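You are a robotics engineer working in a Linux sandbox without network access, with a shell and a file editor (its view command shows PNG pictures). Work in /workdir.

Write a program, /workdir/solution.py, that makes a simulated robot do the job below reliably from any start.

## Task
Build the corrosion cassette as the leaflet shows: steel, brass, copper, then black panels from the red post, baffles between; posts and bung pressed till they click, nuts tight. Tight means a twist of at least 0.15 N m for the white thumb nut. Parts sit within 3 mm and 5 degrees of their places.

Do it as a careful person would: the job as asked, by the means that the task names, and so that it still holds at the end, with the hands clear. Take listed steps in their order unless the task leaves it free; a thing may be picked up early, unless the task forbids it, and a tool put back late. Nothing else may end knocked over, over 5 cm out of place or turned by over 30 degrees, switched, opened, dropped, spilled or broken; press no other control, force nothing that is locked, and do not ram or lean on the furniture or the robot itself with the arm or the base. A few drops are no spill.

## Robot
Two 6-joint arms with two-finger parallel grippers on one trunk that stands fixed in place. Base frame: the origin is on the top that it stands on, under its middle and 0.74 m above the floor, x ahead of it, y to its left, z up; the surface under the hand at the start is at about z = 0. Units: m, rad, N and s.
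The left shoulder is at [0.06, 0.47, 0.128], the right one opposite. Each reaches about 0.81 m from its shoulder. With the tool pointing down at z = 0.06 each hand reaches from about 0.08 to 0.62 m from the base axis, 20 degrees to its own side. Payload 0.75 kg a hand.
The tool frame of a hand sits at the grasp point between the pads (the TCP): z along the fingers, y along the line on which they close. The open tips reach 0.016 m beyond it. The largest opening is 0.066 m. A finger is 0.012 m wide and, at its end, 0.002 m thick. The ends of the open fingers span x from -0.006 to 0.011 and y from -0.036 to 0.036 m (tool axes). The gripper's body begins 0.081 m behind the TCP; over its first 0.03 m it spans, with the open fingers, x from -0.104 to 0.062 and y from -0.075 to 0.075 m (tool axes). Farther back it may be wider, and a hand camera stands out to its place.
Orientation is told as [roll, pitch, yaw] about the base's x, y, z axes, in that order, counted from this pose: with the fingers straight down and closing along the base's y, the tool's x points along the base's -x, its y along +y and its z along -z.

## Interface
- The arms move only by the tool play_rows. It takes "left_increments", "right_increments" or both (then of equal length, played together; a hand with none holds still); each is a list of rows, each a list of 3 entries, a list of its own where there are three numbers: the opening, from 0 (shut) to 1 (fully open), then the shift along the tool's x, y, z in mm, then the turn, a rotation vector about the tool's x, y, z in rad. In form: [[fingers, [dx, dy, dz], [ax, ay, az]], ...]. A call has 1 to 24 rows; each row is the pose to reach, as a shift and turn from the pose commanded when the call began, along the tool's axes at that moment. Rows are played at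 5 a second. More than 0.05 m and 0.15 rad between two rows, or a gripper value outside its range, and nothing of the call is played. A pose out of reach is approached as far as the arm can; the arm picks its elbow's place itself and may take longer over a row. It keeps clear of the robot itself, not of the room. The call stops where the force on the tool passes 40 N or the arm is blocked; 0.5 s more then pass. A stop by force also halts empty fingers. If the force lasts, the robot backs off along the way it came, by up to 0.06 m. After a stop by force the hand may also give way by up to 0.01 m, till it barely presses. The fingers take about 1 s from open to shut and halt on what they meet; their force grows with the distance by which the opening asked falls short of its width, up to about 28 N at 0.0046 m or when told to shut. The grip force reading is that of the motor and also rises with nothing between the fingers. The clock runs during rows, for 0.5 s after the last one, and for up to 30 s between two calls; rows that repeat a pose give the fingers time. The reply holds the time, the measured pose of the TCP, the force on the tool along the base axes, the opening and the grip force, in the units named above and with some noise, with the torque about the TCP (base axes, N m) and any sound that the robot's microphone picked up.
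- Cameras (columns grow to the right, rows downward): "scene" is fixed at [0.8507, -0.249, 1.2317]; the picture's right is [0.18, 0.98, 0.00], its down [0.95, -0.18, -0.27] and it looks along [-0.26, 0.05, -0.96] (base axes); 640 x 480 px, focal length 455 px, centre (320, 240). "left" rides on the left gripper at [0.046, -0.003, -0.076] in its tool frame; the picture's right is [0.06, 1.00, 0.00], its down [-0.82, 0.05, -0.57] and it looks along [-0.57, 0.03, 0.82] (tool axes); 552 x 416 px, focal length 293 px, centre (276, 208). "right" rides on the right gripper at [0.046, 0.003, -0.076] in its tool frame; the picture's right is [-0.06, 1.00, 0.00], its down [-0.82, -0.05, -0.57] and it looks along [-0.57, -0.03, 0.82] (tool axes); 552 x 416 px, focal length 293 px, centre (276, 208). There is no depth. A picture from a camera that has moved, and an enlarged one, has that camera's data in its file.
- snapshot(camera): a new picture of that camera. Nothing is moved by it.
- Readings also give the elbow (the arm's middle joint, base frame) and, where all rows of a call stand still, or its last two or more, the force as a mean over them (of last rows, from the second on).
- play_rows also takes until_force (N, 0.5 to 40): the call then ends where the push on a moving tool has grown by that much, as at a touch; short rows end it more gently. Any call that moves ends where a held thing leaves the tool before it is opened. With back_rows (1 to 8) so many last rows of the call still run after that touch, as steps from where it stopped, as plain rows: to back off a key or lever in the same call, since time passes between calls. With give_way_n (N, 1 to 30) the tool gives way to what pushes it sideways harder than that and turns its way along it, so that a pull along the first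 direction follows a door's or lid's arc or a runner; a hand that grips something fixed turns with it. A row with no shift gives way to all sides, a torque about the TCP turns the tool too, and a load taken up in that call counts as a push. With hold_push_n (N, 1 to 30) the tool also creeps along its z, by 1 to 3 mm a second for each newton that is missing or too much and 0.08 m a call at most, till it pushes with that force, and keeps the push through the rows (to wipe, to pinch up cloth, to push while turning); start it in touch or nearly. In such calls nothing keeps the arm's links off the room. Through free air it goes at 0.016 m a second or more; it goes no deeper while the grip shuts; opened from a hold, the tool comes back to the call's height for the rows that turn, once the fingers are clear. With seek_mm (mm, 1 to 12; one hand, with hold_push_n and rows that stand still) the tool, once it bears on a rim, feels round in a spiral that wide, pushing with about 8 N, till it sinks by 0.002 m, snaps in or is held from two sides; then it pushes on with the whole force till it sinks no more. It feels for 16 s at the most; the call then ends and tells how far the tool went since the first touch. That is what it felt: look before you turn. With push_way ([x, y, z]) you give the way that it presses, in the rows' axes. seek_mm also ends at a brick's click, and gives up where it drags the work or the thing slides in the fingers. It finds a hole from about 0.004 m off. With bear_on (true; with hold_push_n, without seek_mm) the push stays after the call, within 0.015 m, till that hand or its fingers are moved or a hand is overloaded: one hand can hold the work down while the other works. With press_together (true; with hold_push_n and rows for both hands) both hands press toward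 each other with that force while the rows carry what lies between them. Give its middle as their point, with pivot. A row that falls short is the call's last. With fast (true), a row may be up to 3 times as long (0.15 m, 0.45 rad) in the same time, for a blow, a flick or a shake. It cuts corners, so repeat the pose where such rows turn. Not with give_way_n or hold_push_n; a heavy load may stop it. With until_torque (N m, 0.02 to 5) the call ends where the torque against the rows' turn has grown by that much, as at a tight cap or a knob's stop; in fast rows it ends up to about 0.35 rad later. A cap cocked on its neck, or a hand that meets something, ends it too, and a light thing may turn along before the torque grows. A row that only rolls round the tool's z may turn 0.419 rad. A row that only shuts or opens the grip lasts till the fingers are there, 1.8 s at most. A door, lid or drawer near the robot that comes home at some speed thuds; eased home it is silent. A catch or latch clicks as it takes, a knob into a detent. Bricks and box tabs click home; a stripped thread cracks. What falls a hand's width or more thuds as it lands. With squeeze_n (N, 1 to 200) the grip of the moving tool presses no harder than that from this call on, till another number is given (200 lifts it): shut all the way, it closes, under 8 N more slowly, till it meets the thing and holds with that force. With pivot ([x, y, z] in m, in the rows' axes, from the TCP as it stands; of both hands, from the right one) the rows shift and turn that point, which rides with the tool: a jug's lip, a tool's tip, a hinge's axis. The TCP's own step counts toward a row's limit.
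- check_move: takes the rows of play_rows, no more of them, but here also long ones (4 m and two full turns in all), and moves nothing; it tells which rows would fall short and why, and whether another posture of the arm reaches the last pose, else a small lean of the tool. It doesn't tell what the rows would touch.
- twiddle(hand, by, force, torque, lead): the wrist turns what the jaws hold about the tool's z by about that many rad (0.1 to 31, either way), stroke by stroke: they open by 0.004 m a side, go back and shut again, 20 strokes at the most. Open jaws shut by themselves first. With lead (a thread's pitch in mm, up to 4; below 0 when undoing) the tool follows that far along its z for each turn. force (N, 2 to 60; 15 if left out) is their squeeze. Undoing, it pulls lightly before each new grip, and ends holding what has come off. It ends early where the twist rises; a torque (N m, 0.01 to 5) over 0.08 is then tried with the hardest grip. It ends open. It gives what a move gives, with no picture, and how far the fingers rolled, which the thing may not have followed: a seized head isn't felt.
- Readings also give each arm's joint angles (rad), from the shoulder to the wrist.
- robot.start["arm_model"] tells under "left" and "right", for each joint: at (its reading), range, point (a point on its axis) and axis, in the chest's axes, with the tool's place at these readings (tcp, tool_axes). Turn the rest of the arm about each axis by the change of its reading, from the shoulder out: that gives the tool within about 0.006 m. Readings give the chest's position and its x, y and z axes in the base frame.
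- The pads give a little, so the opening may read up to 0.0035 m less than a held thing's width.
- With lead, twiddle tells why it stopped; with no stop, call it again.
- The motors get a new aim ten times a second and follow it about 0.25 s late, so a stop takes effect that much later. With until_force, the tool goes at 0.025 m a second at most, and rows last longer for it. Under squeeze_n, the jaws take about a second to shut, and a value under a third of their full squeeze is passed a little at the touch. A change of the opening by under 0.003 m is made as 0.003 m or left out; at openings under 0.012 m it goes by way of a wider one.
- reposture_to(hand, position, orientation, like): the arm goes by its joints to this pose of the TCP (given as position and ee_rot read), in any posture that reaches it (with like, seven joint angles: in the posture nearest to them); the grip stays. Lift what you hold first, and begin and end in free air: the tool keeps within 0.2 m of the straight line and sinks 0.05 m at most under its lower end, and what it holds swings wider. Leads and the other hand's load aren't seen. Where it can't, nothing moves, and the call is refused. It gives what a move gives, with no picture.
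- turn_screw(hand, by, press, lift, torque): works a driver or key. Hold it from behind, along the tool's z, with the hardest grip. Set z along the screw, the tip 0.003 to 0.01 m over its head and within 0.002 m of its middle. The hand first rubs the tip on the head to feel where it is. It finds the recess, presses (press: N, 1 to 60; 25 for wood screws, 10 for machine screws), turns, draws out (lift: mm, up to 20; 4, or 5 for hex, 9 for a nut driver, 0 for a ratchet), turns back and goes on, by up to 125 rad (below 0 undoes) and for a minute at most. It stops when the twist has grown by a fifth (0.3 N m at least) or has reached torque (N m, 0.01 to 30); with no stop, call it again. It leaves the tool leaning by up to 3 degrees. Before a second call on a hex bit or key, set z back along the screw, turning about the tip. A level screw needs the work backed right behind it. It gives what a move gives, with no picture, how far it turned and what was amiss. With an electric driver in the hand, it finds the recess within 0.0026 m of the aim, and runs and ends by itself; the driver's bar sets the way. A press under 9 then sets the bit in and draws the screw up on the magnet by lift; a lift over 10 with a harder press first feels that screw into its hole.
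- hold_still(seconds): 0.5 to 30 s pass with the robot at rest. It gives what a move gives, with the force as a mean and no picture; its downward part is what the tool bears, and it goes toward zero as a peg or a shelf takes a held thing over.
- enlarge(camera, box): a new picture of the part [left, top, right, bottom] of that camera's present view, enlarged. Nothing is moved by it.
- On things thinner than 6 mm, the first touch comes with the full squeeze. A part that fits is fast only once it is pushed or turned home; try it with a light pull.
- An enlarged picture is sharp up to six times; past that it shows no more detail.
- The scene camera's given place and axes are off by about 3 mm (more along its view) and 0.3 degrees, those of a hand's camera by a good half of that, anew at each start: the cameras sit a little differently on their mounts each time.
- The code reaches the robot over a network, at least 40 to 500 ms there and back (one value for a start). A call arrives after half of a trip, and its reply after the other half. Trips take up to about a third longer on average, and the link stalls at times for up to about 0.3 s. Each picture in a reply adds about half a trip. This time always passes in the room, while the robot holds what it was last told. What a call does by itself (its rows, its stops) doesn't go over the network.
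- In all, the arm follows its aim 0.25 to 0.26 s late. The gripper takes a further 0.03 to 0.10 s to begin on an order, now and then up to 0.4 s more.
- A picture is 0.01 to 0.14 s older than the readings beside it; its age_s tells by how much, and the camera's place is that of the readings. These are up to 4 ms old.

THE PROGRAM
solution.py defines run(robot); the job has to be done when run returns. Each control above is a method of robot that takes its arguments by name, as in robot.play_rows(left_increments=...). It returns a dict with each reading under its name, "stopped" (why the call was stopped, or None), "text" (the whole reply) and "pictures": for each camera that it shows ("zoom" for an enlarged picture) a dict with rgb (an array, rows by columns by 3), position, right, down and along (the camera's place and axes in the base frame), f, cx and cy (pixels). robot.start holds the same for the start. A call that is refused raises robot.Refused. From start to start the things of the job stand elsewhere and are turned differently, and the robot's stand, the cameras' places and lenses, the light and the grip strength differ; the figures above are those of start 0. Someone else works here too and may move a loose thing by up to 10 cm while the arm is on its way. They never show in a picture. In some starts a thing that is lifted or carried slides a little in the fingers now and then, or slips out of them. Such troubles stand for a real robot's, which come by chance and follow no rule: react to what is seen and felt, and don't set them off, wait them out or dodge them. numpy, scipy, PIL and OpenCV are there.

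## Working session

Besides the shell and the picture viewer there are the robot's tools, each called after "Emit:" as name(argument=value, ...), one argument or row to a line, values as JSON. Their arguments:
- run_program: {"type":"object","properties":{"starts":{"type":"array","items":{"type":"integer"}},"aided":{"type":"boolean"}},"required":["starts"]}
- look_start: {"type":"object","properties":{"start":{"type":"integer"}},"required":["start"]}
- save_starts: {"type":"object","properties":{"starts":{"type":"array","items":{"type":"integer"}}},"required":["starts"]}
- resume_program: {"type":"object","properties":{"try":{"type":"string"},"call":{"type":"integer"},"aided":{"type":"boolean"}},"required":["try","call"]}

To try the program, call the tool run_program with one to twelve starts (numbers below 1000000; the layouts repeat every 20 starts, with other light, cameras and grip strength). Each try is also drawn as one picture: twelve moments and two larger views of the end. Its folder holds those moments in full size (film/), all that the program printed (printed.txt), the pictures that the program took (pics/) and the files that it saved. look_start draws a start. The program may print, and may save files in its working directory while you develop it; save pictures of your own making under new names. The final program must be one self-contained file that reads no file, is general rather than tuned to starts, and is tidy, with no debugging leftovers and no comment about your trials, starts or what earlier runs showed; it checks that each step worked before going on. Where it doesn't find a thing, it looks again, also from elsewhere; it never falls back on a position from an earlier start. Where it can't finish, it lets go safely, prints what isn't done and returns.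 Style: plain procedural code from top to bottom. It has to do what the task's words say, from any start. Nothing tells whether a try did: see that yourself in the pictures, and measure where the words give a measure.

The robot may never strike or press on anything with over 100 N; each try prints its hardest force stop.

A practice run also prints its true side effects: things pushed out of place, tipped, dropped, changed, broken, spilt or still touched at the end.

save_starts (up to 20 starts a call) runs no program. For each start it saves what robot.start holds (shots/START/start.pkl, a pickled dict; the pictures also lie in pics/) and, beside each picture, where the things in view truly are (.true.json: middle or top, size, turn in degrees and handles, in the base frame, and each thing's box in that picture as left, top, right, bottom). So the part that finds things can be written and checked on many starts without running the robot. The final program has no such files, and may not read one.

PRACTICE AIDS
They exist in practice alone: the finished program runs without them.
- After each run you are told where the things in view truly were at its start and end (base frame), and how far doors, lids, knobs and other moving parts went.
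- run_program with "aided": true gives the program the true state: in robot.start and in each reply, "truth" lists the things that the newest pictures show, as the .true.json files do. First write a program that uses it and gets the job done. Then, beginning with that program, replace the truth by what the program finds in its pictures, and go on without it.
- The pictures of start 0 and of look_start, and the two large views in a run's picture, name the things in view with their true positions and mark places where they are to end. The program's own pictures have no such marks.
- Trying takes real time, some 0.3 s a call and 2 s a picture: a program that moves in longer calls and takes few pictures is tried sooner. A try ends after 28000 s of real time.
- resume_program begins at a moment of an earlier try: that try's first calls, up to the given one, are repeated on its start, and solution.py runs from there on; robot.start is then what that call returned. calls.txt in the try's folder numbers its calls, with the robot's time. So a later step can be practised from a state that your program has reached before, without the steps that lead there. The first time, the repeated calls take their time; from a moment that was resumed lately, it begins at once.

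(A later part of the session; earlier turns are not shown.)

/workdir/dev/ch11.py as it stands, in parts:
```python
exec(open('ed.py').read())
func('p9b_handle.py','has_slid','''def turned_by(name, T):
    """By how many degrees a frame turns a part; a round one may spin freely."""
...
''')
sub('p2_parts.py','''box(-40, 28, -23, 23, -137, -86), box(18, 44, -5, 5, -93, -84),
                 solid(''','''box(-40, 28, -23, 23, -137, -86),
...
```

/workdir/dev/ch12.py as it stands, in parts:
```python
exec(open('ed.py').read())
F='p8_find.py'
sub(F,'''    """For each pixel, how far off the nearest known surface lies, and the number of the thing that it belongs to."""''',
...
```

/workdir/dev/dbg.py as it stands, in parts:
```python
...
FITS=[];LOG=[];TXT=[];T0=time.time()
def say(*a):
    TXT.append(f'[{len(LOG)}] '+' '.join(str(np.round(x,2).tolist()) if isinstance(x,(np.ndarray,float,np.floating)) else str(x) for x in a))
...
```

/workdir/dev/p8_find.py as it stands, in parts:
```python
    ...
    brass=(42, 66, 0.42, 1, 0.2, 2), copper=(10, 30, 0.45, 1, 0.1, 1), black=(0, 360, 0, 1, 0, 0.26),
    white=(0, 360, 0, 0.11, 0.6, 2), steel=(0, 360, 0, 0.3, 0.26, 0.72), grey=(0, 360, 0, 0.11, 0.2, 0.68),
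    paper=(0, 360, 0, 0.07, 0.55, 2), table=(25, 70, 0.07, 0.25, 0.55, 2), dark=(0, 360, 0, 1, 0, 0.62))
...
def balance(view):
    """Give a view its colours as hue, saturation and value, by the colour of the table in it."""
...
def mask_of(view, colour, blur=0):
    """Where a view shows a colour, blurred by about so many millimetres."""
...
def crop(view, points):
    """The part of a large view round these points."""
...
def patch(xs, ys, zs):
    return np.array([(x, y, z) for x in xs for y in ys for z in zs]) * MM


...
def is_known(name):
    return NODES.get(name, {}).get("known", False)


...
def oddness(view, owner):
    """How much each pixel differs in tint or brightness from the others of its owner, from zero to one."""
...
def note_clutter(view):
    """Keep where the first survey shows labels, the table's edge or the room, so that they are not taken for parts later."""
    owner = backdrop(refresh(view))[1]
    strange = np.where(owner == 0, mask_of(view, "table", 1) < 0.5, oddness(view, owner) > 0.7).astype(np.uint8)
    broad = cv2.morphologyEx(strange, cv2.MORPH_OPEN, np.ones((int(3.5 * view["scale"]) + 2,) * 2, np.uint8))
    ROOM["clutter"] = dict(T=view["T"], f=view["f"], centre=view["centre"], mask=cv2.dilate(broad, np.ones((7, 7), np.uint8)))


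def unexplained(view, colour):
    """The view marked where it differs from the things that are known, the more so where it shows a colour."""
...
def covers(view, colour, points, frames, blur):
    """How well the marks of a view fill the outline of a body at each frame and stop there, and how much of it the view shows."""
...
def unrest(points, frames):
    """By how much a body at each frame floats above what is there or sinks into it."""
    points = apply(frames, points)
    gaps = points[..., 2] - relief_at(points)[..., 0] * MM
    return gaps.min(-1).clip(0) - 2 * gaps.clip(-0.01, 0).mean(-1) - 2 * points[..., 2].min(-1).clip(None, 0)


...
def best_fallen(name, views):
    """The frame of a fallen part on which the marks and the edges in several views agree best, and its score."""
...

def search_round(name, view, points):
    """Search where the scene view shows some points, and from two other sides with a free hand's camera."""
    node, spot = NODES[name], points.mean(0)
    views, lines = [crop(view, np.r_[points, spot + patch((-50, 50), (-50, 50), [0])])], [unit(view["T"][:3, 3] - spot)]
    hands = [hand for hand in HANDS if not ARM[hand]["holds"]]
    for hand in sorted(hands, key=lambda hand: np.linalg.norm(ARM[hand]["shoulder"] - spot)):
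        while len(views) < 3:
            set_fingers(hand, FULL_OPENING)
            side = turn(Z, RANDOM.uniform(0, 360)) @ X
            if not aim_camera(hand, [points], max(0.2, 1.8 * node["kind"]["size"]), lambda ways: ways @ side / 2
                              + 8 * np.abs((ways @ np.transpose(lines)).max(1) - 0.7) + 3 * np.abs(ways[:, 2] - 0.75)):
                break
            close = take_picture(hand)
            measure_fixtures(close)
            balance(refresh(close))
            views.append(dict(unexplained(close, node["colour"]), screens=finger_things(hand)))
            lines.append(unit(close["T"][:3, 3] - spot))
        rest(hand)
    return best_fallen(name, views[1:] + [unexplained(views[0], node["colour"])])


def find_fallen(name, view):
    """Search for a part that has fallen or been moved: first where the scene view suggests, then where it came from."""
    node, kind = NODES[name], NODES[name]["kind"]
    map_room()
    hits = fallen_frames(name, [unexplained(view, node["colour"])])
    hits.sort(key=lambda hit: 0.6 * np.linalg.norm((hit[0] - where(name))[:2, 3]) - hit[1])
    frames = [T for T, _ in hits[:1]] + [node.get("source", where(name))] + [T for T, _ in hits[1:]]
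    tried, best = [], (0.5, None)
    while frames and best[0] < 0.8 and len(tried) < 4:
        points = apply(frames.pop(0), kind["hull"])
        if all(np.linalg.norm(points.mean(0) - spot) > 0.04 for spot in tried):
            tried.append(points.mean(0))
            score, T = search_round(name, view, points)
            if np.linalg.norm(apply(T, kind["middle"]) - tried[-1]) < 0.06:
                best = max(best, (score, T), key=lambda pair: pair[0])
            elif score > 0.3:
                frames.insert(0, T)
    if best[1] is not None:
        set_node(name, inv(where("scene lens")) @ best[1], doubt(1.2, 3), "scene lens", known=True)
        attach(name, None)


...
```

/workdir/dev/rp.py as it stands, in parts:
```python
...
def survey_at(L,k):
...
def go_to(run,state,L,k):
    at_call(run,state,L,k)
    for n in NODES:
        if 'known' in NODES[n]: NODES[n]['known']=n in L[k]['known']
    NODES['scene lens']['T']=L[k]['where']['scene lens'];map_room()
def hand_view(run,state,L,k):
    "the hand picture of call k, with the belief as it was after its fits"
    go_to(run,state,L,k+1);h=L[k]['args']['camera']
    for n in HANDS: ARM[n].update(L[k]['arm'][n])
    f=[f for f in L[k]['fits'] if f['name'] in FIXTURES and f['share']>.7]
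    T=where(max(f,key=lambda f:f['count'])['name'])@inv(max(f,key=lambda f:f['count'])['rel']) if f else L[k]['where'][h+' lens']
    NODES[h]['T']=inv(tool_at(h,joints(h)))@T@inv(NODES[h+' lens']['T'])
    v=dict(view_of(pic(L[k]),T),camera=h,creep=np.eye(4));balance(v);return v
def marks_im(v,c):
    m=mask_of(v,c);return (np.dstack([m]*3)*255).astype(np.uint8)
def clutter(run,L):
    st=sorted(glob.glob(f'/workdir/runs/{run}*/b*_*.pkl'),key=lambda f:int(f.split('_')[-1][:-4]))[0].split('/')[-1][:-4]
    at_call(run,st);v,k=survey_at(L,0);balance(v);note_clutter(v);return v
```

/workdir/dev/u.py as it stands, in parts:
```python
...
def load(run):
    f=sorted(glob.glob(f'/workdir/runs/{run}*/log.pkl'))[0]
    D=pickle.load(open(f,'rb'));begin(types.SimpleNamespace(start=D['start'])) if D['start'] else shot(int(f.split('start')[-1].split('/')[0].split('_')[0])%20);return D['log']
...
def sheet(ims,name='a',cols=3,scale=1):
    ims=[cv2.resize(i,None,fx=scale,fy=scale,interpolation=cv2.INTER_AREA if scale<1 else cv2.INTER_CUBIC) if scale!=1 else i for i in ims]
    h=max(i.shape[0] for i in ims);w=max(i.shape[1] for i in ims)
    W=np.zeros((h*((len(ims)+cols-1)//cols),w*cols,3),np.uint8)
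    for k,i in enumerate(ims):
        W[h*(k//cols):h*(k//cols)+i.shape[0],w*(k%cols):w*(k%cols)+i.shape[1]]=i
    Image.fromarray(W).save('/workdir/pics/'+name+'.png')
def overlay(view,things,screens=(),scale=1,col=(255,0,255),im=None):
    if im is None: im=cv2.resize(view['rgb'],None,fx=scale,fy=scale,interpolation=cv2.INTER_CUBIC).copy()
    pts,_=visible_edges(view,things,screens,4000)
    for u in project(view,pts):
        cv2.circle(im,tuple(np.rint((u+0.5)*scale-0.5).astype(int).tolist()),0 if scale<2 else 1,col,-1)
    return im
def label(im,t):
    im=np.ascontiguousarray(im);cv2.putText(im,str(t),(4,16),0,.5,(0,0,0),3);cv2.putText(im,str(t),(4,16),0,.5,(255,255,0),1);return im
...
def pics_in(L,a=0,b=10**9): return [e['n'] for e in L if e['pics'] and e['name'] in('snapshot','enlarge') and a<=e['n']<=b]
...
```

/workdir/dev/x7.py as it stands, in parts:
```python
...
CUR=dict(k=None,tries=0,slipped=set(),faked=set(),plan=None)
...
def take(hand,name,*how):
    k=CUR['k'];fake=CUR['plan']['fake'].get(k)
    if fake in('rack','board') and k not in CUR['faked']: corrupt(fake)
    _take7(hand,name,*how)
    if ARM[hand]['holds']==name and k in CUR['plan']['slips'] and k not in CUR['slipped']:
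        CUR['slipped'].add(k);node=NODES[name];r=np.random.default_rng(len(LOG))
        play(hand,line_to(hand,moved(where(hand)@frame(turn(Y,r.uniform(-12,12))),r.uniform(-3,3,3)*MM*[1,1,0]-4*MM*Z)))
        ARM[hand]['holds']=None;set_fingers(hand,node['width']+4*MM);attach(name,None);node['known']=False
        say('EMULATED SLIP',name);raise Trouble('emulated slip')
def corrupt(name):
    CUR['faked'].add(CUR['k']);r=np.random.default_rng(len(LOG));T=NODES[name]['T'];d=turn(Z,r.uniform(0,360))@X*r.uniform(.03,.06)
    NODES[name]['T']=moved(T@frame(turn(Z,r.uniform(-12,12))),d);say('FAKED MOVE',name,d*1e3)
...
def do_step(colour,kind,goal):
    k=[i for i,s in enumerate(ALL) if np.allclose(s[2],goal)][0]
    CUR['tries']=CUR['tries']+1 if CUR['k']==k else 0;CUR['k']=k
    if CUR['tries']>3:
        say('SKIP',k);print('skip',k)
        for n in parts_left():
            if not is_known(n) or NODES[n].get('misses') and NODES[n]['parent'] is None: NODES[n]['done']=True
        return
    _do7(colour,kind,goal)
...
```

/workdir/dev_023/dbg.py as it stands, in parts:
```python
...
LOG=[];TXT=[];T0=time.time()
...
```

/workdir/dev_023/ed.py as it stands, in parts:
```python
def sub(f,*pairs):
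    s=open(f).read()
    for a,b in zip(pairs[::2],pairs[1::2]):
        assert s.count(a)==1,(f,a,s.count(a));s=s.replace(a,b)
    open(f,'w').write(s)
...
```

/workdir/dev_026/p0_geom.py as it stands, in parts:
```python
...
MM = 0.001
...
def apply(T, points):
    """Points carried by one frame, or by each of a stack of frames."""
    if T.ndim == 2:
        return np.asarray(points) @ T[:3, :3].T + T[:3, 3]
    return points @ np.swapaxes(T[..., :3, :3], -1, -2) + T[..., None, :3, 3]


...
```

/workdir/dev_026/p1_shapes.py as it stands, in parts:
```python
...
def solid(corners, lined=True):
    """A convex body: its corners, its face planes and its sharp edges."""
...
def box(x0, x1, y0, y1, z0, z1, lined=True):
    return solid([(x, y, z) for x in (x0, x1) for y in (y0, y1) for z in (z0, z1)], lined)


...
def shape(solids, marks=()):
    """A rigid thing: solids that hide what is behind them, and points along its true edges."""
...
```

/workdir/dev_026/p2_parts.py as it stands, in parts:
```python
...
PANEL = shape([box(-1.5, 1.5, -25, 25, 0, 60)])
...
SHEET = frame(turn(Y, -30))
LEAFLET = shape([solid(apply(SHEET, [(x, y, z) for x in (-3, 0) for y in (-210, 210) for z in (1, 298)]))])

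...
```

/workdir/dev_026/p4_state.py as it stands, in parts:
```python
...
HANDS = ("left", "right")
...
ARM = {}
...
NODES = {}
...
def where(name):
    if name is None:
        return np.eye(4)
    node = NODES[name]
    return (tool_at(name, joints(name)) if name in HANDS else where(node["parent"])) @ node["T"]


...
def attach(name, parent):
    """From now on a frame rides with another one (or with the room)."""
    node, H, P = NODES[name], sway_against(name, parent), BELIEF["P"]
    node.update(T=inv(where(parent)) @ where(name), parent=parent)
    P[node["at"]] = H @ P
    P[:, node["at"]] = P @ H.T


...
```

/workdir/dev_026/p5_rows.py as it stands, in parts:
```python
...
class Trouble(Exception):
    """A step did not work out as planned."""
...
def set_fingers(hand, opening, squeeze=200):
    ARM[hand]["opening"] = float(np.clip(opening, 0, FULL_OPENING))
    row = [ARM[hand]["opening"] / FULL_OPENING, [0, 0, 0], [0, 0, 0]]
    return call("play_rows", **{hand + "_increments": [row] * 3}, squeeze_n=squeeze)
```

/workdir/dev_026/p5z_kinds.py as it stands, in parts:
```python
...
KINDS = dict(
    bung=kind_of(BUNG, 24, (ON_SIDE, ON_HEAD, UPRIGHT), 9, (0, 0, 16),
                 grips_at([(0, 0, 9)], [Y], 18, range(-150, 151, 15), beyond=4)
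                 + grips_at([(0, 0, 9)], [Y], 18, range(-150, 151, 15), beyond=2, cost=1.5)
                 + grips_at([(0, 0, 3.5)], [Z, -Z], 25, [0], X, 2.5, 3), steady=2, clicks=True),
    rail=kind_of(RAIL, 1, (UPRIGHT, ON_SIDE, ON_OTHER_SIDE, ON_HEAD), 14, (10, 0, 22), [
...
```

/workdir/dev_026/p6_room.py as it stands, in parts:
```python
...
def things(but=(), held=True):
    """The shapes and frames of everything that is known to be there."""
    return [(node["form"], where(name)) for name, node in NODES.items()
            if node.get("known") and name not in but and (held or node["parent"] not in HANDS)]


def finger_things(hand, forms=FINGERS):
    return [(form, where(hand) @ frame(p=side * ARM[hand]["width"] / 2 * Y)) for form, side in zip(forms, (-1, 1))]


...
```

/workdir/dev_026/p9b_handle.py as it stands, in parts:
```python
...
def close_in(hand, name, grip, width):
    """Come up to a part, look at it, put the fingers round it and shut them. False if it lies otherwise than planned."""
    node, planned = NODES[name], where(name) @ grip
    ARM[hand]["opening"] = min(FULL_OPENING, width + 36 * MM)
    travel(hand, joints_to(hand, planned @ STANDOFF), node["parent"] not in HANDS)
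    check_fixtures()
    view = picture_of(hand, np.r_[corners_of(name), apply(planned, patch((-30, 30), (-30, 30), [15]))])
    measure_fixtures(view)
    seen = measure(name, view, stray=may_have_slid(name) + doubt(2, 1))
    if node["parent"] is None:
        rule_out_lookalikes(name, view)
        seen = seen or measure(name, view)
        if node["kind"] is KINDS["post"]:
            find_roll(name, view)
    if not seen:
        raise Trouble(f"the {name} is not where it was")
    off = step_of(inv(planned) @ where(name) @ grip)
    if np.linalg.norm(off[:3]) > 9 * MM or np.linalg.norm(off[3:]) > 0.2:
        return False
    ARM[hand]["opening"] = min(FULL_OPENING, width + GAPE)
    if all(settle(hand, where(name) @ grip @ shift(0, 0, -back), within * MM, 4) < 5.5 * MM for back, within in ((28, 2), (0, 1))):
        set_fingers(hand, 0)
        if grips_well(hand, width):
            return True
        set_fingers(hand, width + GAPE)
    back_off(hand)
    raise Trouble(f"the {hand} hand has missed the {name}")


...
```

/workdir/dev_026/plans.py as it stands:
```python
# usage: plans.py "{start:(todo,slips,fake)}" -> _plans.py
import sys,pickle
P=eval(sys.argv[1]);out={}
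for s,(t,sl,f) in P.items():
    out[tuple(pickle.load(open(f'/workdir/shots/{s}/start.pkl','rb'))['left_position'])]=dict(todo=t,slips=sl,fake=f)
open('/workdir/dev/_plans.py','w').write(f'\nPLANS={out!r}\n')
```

View /workdir/pics/a.png

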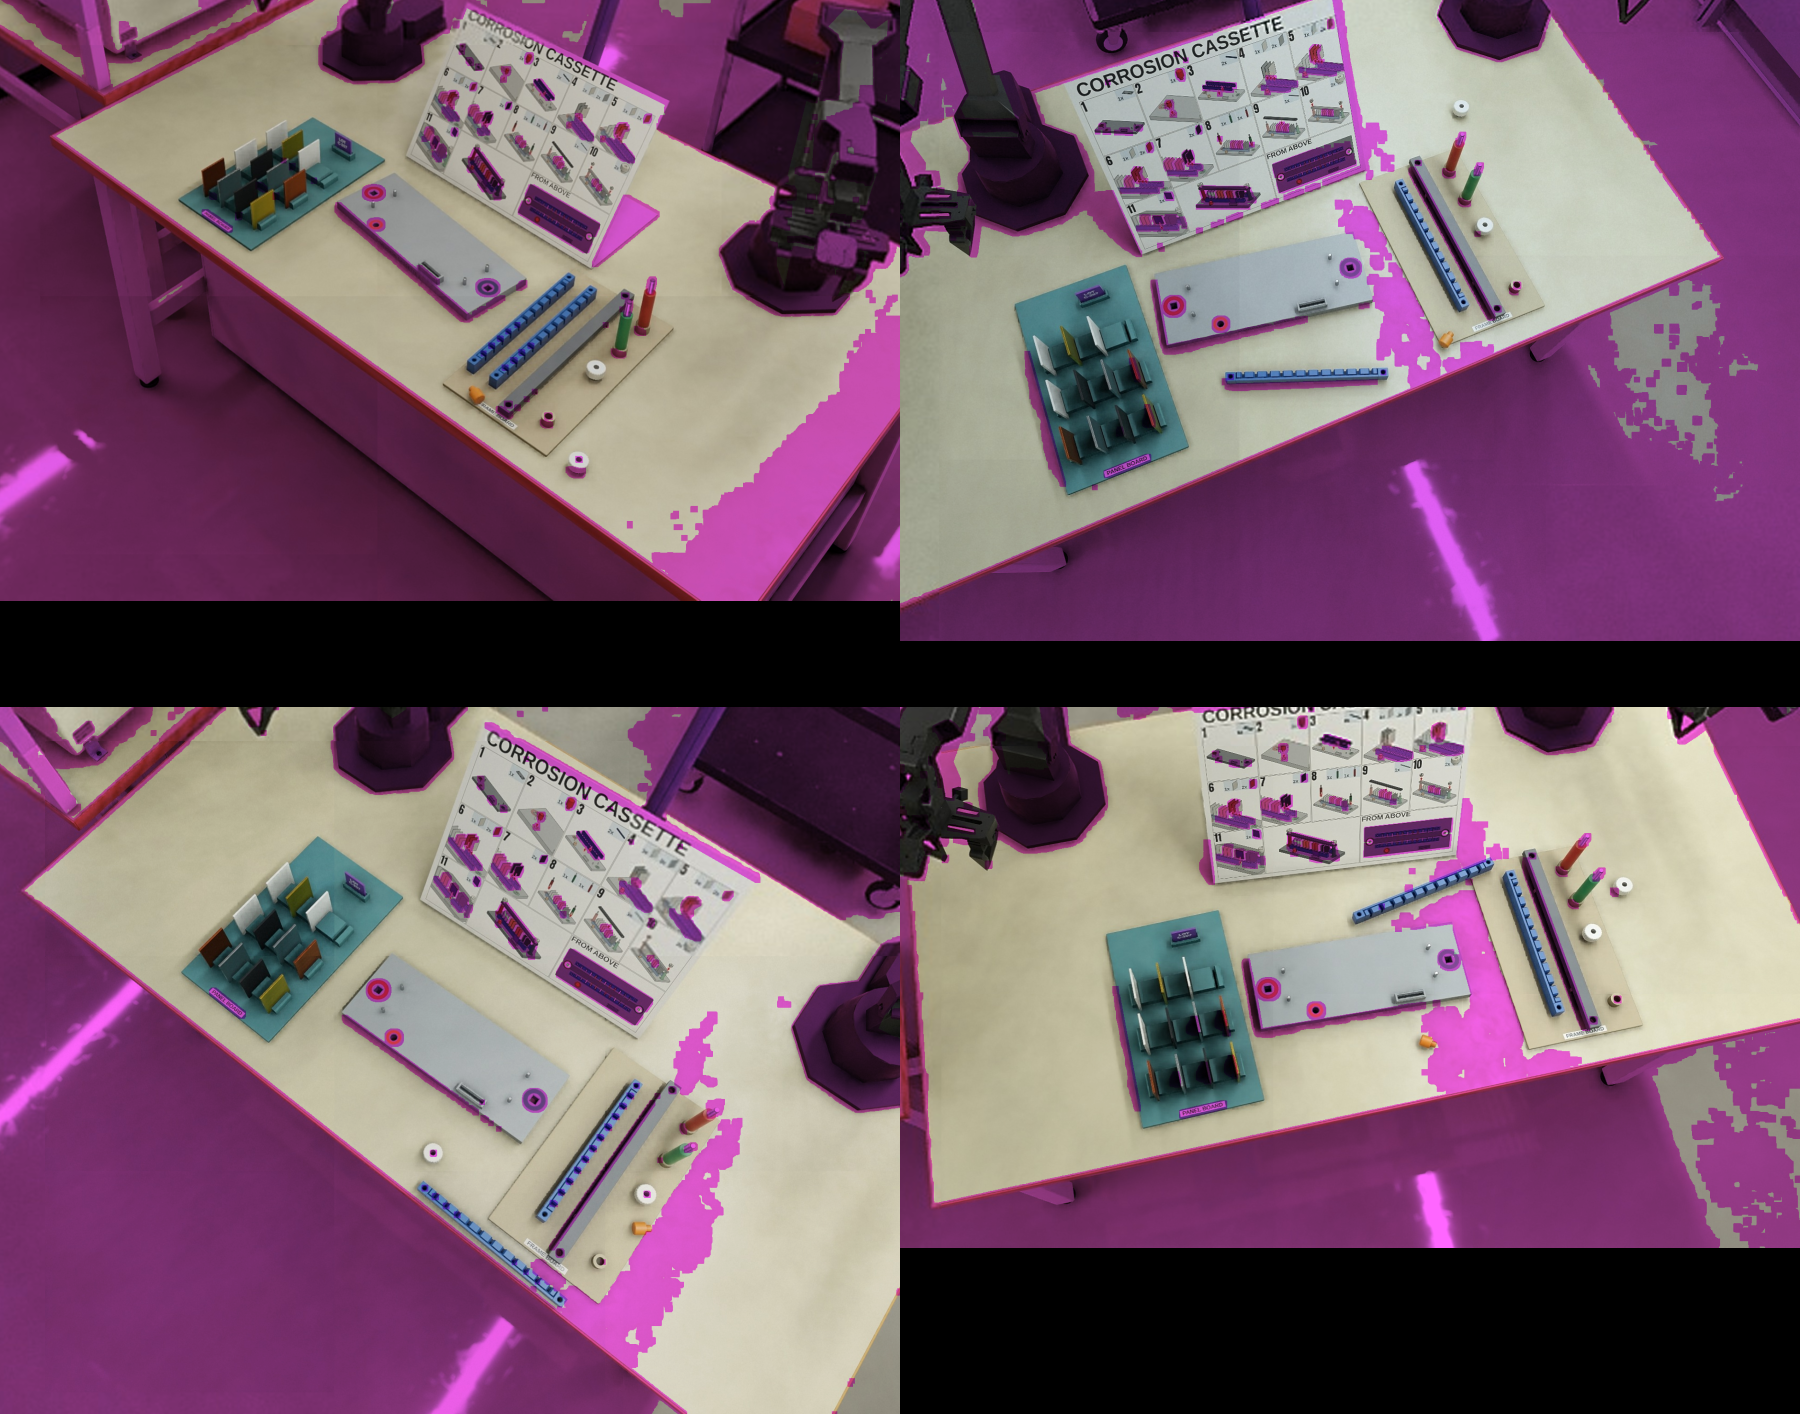

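```bash
cd /workdir/dev; python3 - <<'EOF'
exec(open('ed.py').read())
sub('p8_find.py','''    strange = np.where(owner == 0, mask_of(view, "table", 1) < 0.5, oddness(view, owner) > 0.7).astype(np.uint8)''',
'''    table = (mask_of(view, "table", 1) > 0.5) | (view["hsv"][..., 2] > 0.72)
    strange = np.where(owner == 0, ~table, oddness(view, owner) > 0.7).astype(np.uint8)''')
sub('p2_parts.py','''LEAFLET = shape([solid(apply(SHEET, [(x, y, z) for x in (-3, 0) for y in (-210, 210) for z in (1, 298)]))])''',
'''LEAFLET = shape([solid(apply(SHEET, [(x, y, z) for x in (-3, 0) for y in (-210, 210) for z in (1, 298)])),
                 box(-150, -5, -210, 210, 0, 2, False)])''')
EOF
cat > t45.py <<'EOF'
# replay the searches of harness runs: t45.py RUN [sheet name]; all hand pictures taken near the result are used
exec(open('rp.py').read())
ims=[]
for R in sys.argv[1].split(','):
    L=load(R);clutter(R,L);txt=open(glob.glob(f'/workdir/runs/{R}*/log.txt')[0]).read().split('\n')
    ms=sorted(int(f.split('m_')[-1][:-4]) for f in glob.glob(f'/workdir/runs/{R}*/m_*.pkl'));num=lambda l:int(l[1:l.index(']')])
    for i,l in enumerate(txt):
        if '> search_round' not in l: continue
        a=num(l);end=[x for x in txt[i:] if '< search_round' in x][0];b=num(end);n=l.split('search_round ')[1].strip();m=max(x for x in ms if x<=a)
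        if len(sys.argv)>3 and str(a) not in sys.argv[3].split(','): continue
        spot=np.array(eval(end[end.index('[',8):end.index(']',8)+1]))*MM;old=end[end.index(']',8)+1:].split()[0]
        ks=[k for k in pics_in(L,a,b-1) if L[k]['args']['camera']!='scene'];st=f'm_{m}';t=time.time();views=[]
        for k in ks:
            h=hand_view(R,st,L,k);col=NODES[n]['colour'];views.append(dict(unexplained(h,col),screens=finger_things(h['camera'])))
        go_to(R,st,L,b-1);v,_=survey_at(L,m);balance(v);col=NODES[n]['colour'];sz=NODES[n]['kind']['size']/MM+40
        above=unexplained(crop(v,spot+patch((-sz,sz),(-sz,sz),[0])),col)
        s,T=best_fallen(n,views+[above]);mid=apply(T,NODES[n]['kind']['middle'])
        print(R,a,n,col,'old',old,'new',round(s,2),'off',round(np.linalg.norm(mid-spot)*1e3),np.round(T[:3,3]*1e3),np.round(T[:3,2],2),[(f[1],round(float(f[0]),2),round(float(f[2]),2),round(float(f[6]),2)) for f in FITS[:3]],round(time.time()-t),'s',flush=True)
        for u in views+[above]:
            c=crop(u,apply(T,NODES[n]['kind']['hull']));im=overlay(c,[(NODES[n]['form'],T)],things(),scale=2);f=min(240/im.shape[0],300/im.shape[1])
            ims.append(label(cv2.resize(im,None,fx=f,fy=f,interpolation=cv2.INTER_AREA),f'{a} {n} {s:.2f}'))
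sheet(ims,sys.argv[2],6)
EOF
(timeout 570 python3 t45.py 026_start6 f1 > o1.txt 2>&1 & timeout 570 python3 t45.py 026_start3,026_start11,026_start8 f2 > o2.txt 2>&1; wait); cat o1.txt o2.txt
```

```text
026_start6 107 rail 2 blue old 0.89 new 0.98 off 9 [468. 234.   6.] [-0. -0.  1.] [(16, 0.98, 0.57, 0.78), (14, 0.98, 0.58, 0.77), (15, 0.97, 0.57, 0.77)] 22 s
026_start6 178 panel 9 steel old 0.3 new 0.23 off 70 [ 608. -285.   53.] [-0.44  0.65  0.62] [(7, 0.23, 0.09, 0.63), (0, 0.21, 0.01, 0.67), (3, 0.15, -0.01, 0.65)] 13 s
026_start6 182 panel 9 steel old 0.23 new 0.45 off 20 [ 582. -320.   15.] [-0.02  0.76  0.64] [(4, 0.45, 0.13, 0.93), (25, 0.44, 0.08, 0.82), (5, 0.39, 0.11, 0.89)] 15 s
026_start6 188 panel 9 steel old 0.99 new 0.24 off 342 [439. 310.  31.] [-0.98 -0.19  0.08] [(4, 0.24, 0.18, 0.63), (13, 0.11, -0.09, 0.66), (8, 0.1, 0.07, 0.59)] 12 s
026_start6 249 panel 9 steel old 0.62 new 0.49 off 220 [522. 341.  33.] [0.81 0.2  0.55] [(12, 0.49, 0.06, 0.94), (9, 0.48, 0.01, 0.97), (24, 0.4, -0.01, 1.0)] 10 s
026_start6 255 panel 9 steel old 0.48 new 0.53 off 23 [ 581. -270.   51.] [ 0.03 -0.83 -0.56] [(4, 0.53, 0.13, 0.8), (5, 0.53, 0.08, 0.8), (10, 0.49, 0.13, 0.78)] 12 s
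026_start6 261 panel 9 steel old 0.7 new 0.2 off 114 [427. -33.  17.] [-0.15 -0.98  0.09] [(4, 0.2, 0.06, 0.7), (11, 0.16, -0.0, 0.66), (24, 0.15, -0.06, 1.0)] 10 s
026_start6 267 panel 9 steel old 0.4 new 0.34 off 147 [423. -58.  28.] [0.37 0.54 0.75] [(9, 0.34, 0.09, 0.83), (11, 0.28, 0.16, 0.65), (6, 0.27, 0.07, 0.74)] 10 s
026_start6 271 panel 11 brass old 1.16 new 1.05 off 13 [ 583. -234.    5.] [0. 0. 1.] [(21, 1.05, 0.54, 0.85), (9, 1.04, 0.52, 0.85), (14, 1.03, 0.53, 0.85)] 11 s
026_start6 337 panel 2 white old 1.16 new 1.06 off 3 [ 428. -276.    7.] [ 0.   -0.09  1.  ] [(14, 1.06, 0.52, 0.88), (6, 1.05, 0.51, 0.87), (22, 1.02, 0.5, 0.86)] 13 s
026_start6 343 panel 9 steel old 0.31 new 0.19 off 104 [433.  11.  31.] [-0.15 -0.98 -0.15] [(9, 0.19, 0.06, 0.67), (13, 0.06, -0.03, 0.71), (17, 0.03, 0.03, 0.0)] 12 s
026_start6 347 panel 9 steel old 0.27 new 0.66 off 21 [ 582. -319.   17.] [0.   0.76 0.65] [(10, 0.66, 0.19, 0.93), (25, 0.37, 0.04, 0.78), (11, 0.37, 0.01, 0.75)] 11 s
026_start6 353 panel 9 steel old 0.63 new 0.16 off 112 [435.  26.  32.] [-0.13 -0.99 -0.04] [(9, 0.16, 0.07, 0.6), (24, 0.12, -0.09, 0.89), (5, 0.11, 0.04, 0.63)] 10 s
026_start6 359 panel 9 steel old 0.28 new 0.32 off 118 [433.  31.  34.] [ 0.18 -0.9   0.39] [(13, 0.32, 0.16, 0.68), (12, 0.27, 0.09, 0.68), (9, 0.15, 0.06, 0.64)] 10 s
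026_start3 101 rail 2 blue old 0.71 new 0.85 off 20 [459.  56.  27.] [-0.06 -0.01 -1.  ] [(10, 0.85, 0.36, 0.99), (6, 0.63, 0.34, 0.81), (0, 0.5, 0.35, 0.68)] 22 s
026_start3 105 rail 2 blue old 0.7 new 0.67 off 66 [459.  56.  28.] [ 0.02 -0.01 -1.  ] [(1, 0.67, 0.28, 0.98), (3, 0.54, 0.28, 0.97), (10, 0.53, 0.26, 0.81)] 22 s
026_start3 111 rail 2 blue old 0.67 new 0.65 off 45 [451.  64.  29.] [ 0.04  0.03 -1.  ] [(7, 0.65, 0.29, 0.85), (3, 0.62, 0.27, 0.86), (2, 0.48, 0.42, 0.58)] 20 s
026_start3 117 rail 2 blue old 0.63 new 0.78 off 23 [460.  55.  28.] [-0.    0.06 -1.  ] [(0, 0.78, 0.31, 0.97), (9, 0.67, 0.31, 0.87), (3, 0.66, 0.33, 0.85)] 15 s
026_start3 195 panel 6 steel old 0.44 new 0.66 off 141 [ 485. -438.    8.] [ 0.01 -0.07  1.  ] [(16, 0.66, 0.11, 0.95), (15, 0.65, 0.11, 0.95), (14, 0.59, 0.11, 0.92)] 12 s
026_start3 199 panel 6 steel old 0.96 new 0.87 off 9 [ 486. -438.    6.] [-0.01 -0.07  1.  ] [(20, 0.87, 0.18, 0.96), (16, 0.85, 0.18, 0.95), (21, 0.85, 0.18, 0.95)] 13 s
026_start3 259 panel 0 white old 1.13 new 1.12 off 7 [ 432. -522.    6.] [ 0.01 -0.01  1.  ] [(19, 1.12, 0.49, 0.94), (17, 1.11, 0.48, 0.94), (7, 1.11, 0.49, 0.93)] 11 s
026_start3 312 panel 7 copper old 1.06 new 0.92 off 26 [ 494. -396.    6.] [-0.   -0.01  1.  ] [(14, 0.92, 0.33, 0.92), (12, 0.91, 0.31, 0.93), (1, 0.91, 0.33, 0.91)] 11 s
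026_start3 342 panel 7 copper old 1.47 new 1.26 off 20 [ 487. -455.   21.] [ 0.01  1.   -0.  ] [(9, 1.26, 0.58, 0.93), (1, 1.23, 0.57, 0.92), (0, 1.23, 0.57, 0.92)] 10 s
026_start11 74 bung orange old 1.13 new 1.05 off 2 [505. 349.  16.] [ 0.61 -0.79 -0.03] [(16, 1.05, 0.6, 0.83), (14, 1.04, 0.6, 0.82), (0, 1.03, 0.6, 0.82)] 8 s
026_start11 163 red post red old 0.63 new 0.8 off 26 [227. 522.   8.] [0.81 0.59 0.01] [(0, 0.8, 0.41, 0.77), (10, 0.72, 0.35, 0.76), (4, 0.7, 0.34, 0.75)] 14 s
026_start11 169 red post red old 0.46 new 0.4 off 243 [227. 520.   9.] [ 0.79  0.61 -0.02] [(1, 0.4, 0.13, 0.94), (0, 0.11, 0.14, 0.49), (2, -0.05, 0.02, 0.46)] 8 s
026_start11 173 red post red old 0.94 new 0.93 off 28 [228. 521.   9.] [ 0.8   0.6  -0.01] [(0, 0.93, 0.37, 0.87), (6, 0.92, 0.38, 0.86), (4, 0.85, 0.31, 0.86)] 11 s
026_start11 355 tag purple old 1.12 new 1.18 off 4 [ 337. -325.   14.] [0.   0.33 0.94] [(10, 1.18, 0.5, 0.97), (7, 1.17, 0.51, 0.96), (9, 1.16, 0.5, 0.96)] 6 s
026_start8 126 green post green old 0.86 new 0.91 off 7 [443. 372.  25.] [-0.99 -0.13  0.07] [(0, 0.91, 0.42, 0.83), (6, 0.91, 0.42, 0.83), (10, 0.88, 0.36, 0.84)] 11 s
026_start8 204 keeper grey old 0.84 new 0.88 off 10 [516. 326.  14.] [-0. -0.  1.] [(14, 0.88, 0.18, 0.94), (16, 0.88, 0.18, 0.94), (15, 0.88, 0.18, 0.94)] 12 s
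```

```bash
cd /workdir/dev; rm -f ../pics/a.png; python3 - <<'EOF'
exec(open('rp.py').read())
R='026_start6';L=load(R);clutter(R,L);n='panel 9'
go_to(R,'m_163',L,178);v,k=survey_at(L,165);balance(v)
P=apply(NODES[n]['source'],KINDS['panel']['hull']);above=unexplained(crop(v,P),'steel')
hs=[]
for st,k in(('m_163',185),('m_234',258),('m_323',350)):
    k=[j for j in pics_in(L,k-3,k+3) if L[j]['args']['camera']!='scene'][0]
    h=hand_view(R,st,L,k);hs.append(dict(unexplained(h,'steel'),screens=finger_things(h['camera'])))
go_to(R,'m_163',L,178)
ims=[]
for vs in([hs[0],hs[1]],[hs[1],hs[2]],[hs[0],hs[2]]):
    s,T=best_fallen(n,vs+[above]);print(s,T[:3,3]*1e3,T[:3,2],[(f[1],round(float(f[0]),2),round(float(f[2]),2),round(float(f[6]),2)) for f in FITS[:3]])
H=KINDS['panel']['hull']
print('unrest',unrest(H,T[None]))
for u in hs+[above]:
    print(np.ravel(covers(u,'steel',H,T[None],.7)))
    ims.append(overlay(u,[(PANEL,T)],things()))
for u in hs+[above]: ims.append(overlay(dict(u,rgb=marks_im(u,'steel')//2+((u['depth']==0)*np.array([0,0,120])[:,None,None]).transpose(1,2,0).astype(np.uint8)),[(PANEL,T)],things()))
sheet(ims,cols=4,scale=.9)
EOF
```

```text
0.5497377419392091 [ 581.85 -319.68   16.04] [-0.01  0.77  0.64] [(5, 0.55, 0.14, 0.91), (4, 0.55, 0.13, 0.92), (14, 0.55, 0.13, 0.92)]
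0.7425872106163686 [ 581.3  -319.32   12.29] [0.01 0.71 0.7 ] [(4, 0.74, 0.29, 0.93), (5, 0.68, 0.21, 0.94), (9, 0.68, 0.21, 0.94)]
0.6309774759620378 [ 581.61 -319.58   16.48] [-0.    0.77  0.64] [(11, 0.63, 0.2, 0.92), (6, 0.63, 0.2, 0.92), (16, 0.62, 0.19, 0.86)]
unrest [0.]
[0.19 0.63]
[0.18 0.71]
[0.36 0.8 ]
[0.08 0.28]
```

View /workdir/pics/a.png

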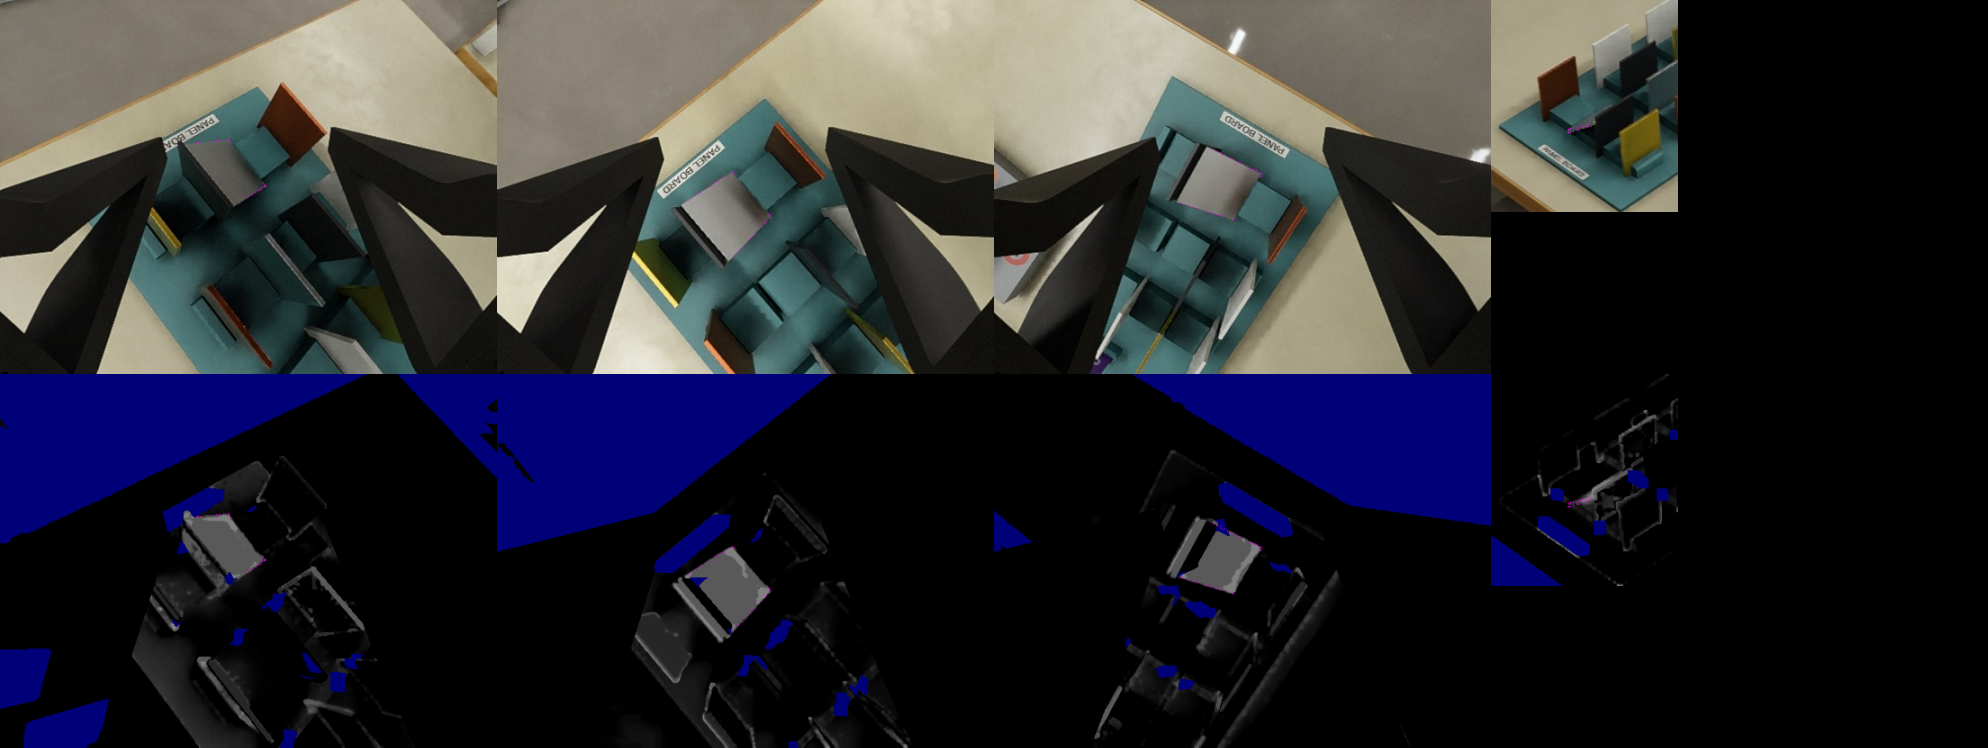

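```bash
cd /workdir/dev; python3 - <<'EOF'
exec(open('ed.py').read())
sub('p8_find.py','steel=(0, 360, 0, 0.3, 0.26, 0.72)','steel=(0, 360, 0, 0.35, 0.2, 2)','tried, best = [], (0.5, None)','tried, best = [], (0.4, None)')
sub('p9b_handle.py','''    if not seen:
        raise Trouble(f"the {name} is not where it was")''','''    if not seen:
        node["known"] = node["parent"] in HANDS
        raise Trouble(f"the {name} is not where it was")''')
sub('x7.py','''        CUR['slipped'].add(k);node''','''        CUR['slipped'].add(k);CUR['part']=name;node''',
'''def corrupt(''','''    if ARM[hand]['holds']==name and k+.5 in CUR['plan']['slips'] and k not in CUR['slipped']:
        CUR['slipped'].add(k);CUR['part']=name;CUR['soon']=hand
_play7=play
def play(hand,path,*a,**k):
    if CUR.get('soon')==hand and len(path)>6:
        CUR['soon']=None;name=ARM[hand]['holds'];node=NODES[name]
        _play7(hand,path[:int(len(path)*np.random.default_rng(len(LOG)).uniform(.3,.8))+1],*a,**k)
        ARM[hand]['holds']=None;set_fingers(hand,node['width']+4*MM);attach(name,None);node['known']=False
        say('EMULATED SLIP in travel',name,np.round(where(name)[:3,3]*1e3));raise Trouble('emulated slip in travel')
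    return _play7(hand,path,*a,**k)
_pl7=parts_left
def parts_left(colour=None,kind=None):
    r=_pl7(colour,kind)
    return [CUR['part']] if kind and CUR.get('part') in r else r
def corrupt(''','''if not is_known(n) or NODES[n].get('misses') and NODES[n]['parent'] is None: NODES[n]['done']=True''','''if not is_known(n) or n==CUR.get('part'): NODES[n]['done']=True''')
EOF
python3 plans.py "{2:([1,2,3,4,5,6,7,9],[3,4.5,5,6,7.5,9],{}),6:([1,2,3,4,6,8,9,12],[3,4,6.5,8,9.5,12],{}),13:([1,2,3,5,6,9,10,13],[1.5,3,5.5,6,9,10,13.5],{}),17:([0,14,15,16,17,19],[0.5,14.5,15,16.5,17,19.5],{})}"; python3 go.py None e9.py _plans.py x7.py
```

```text
(no output)
```

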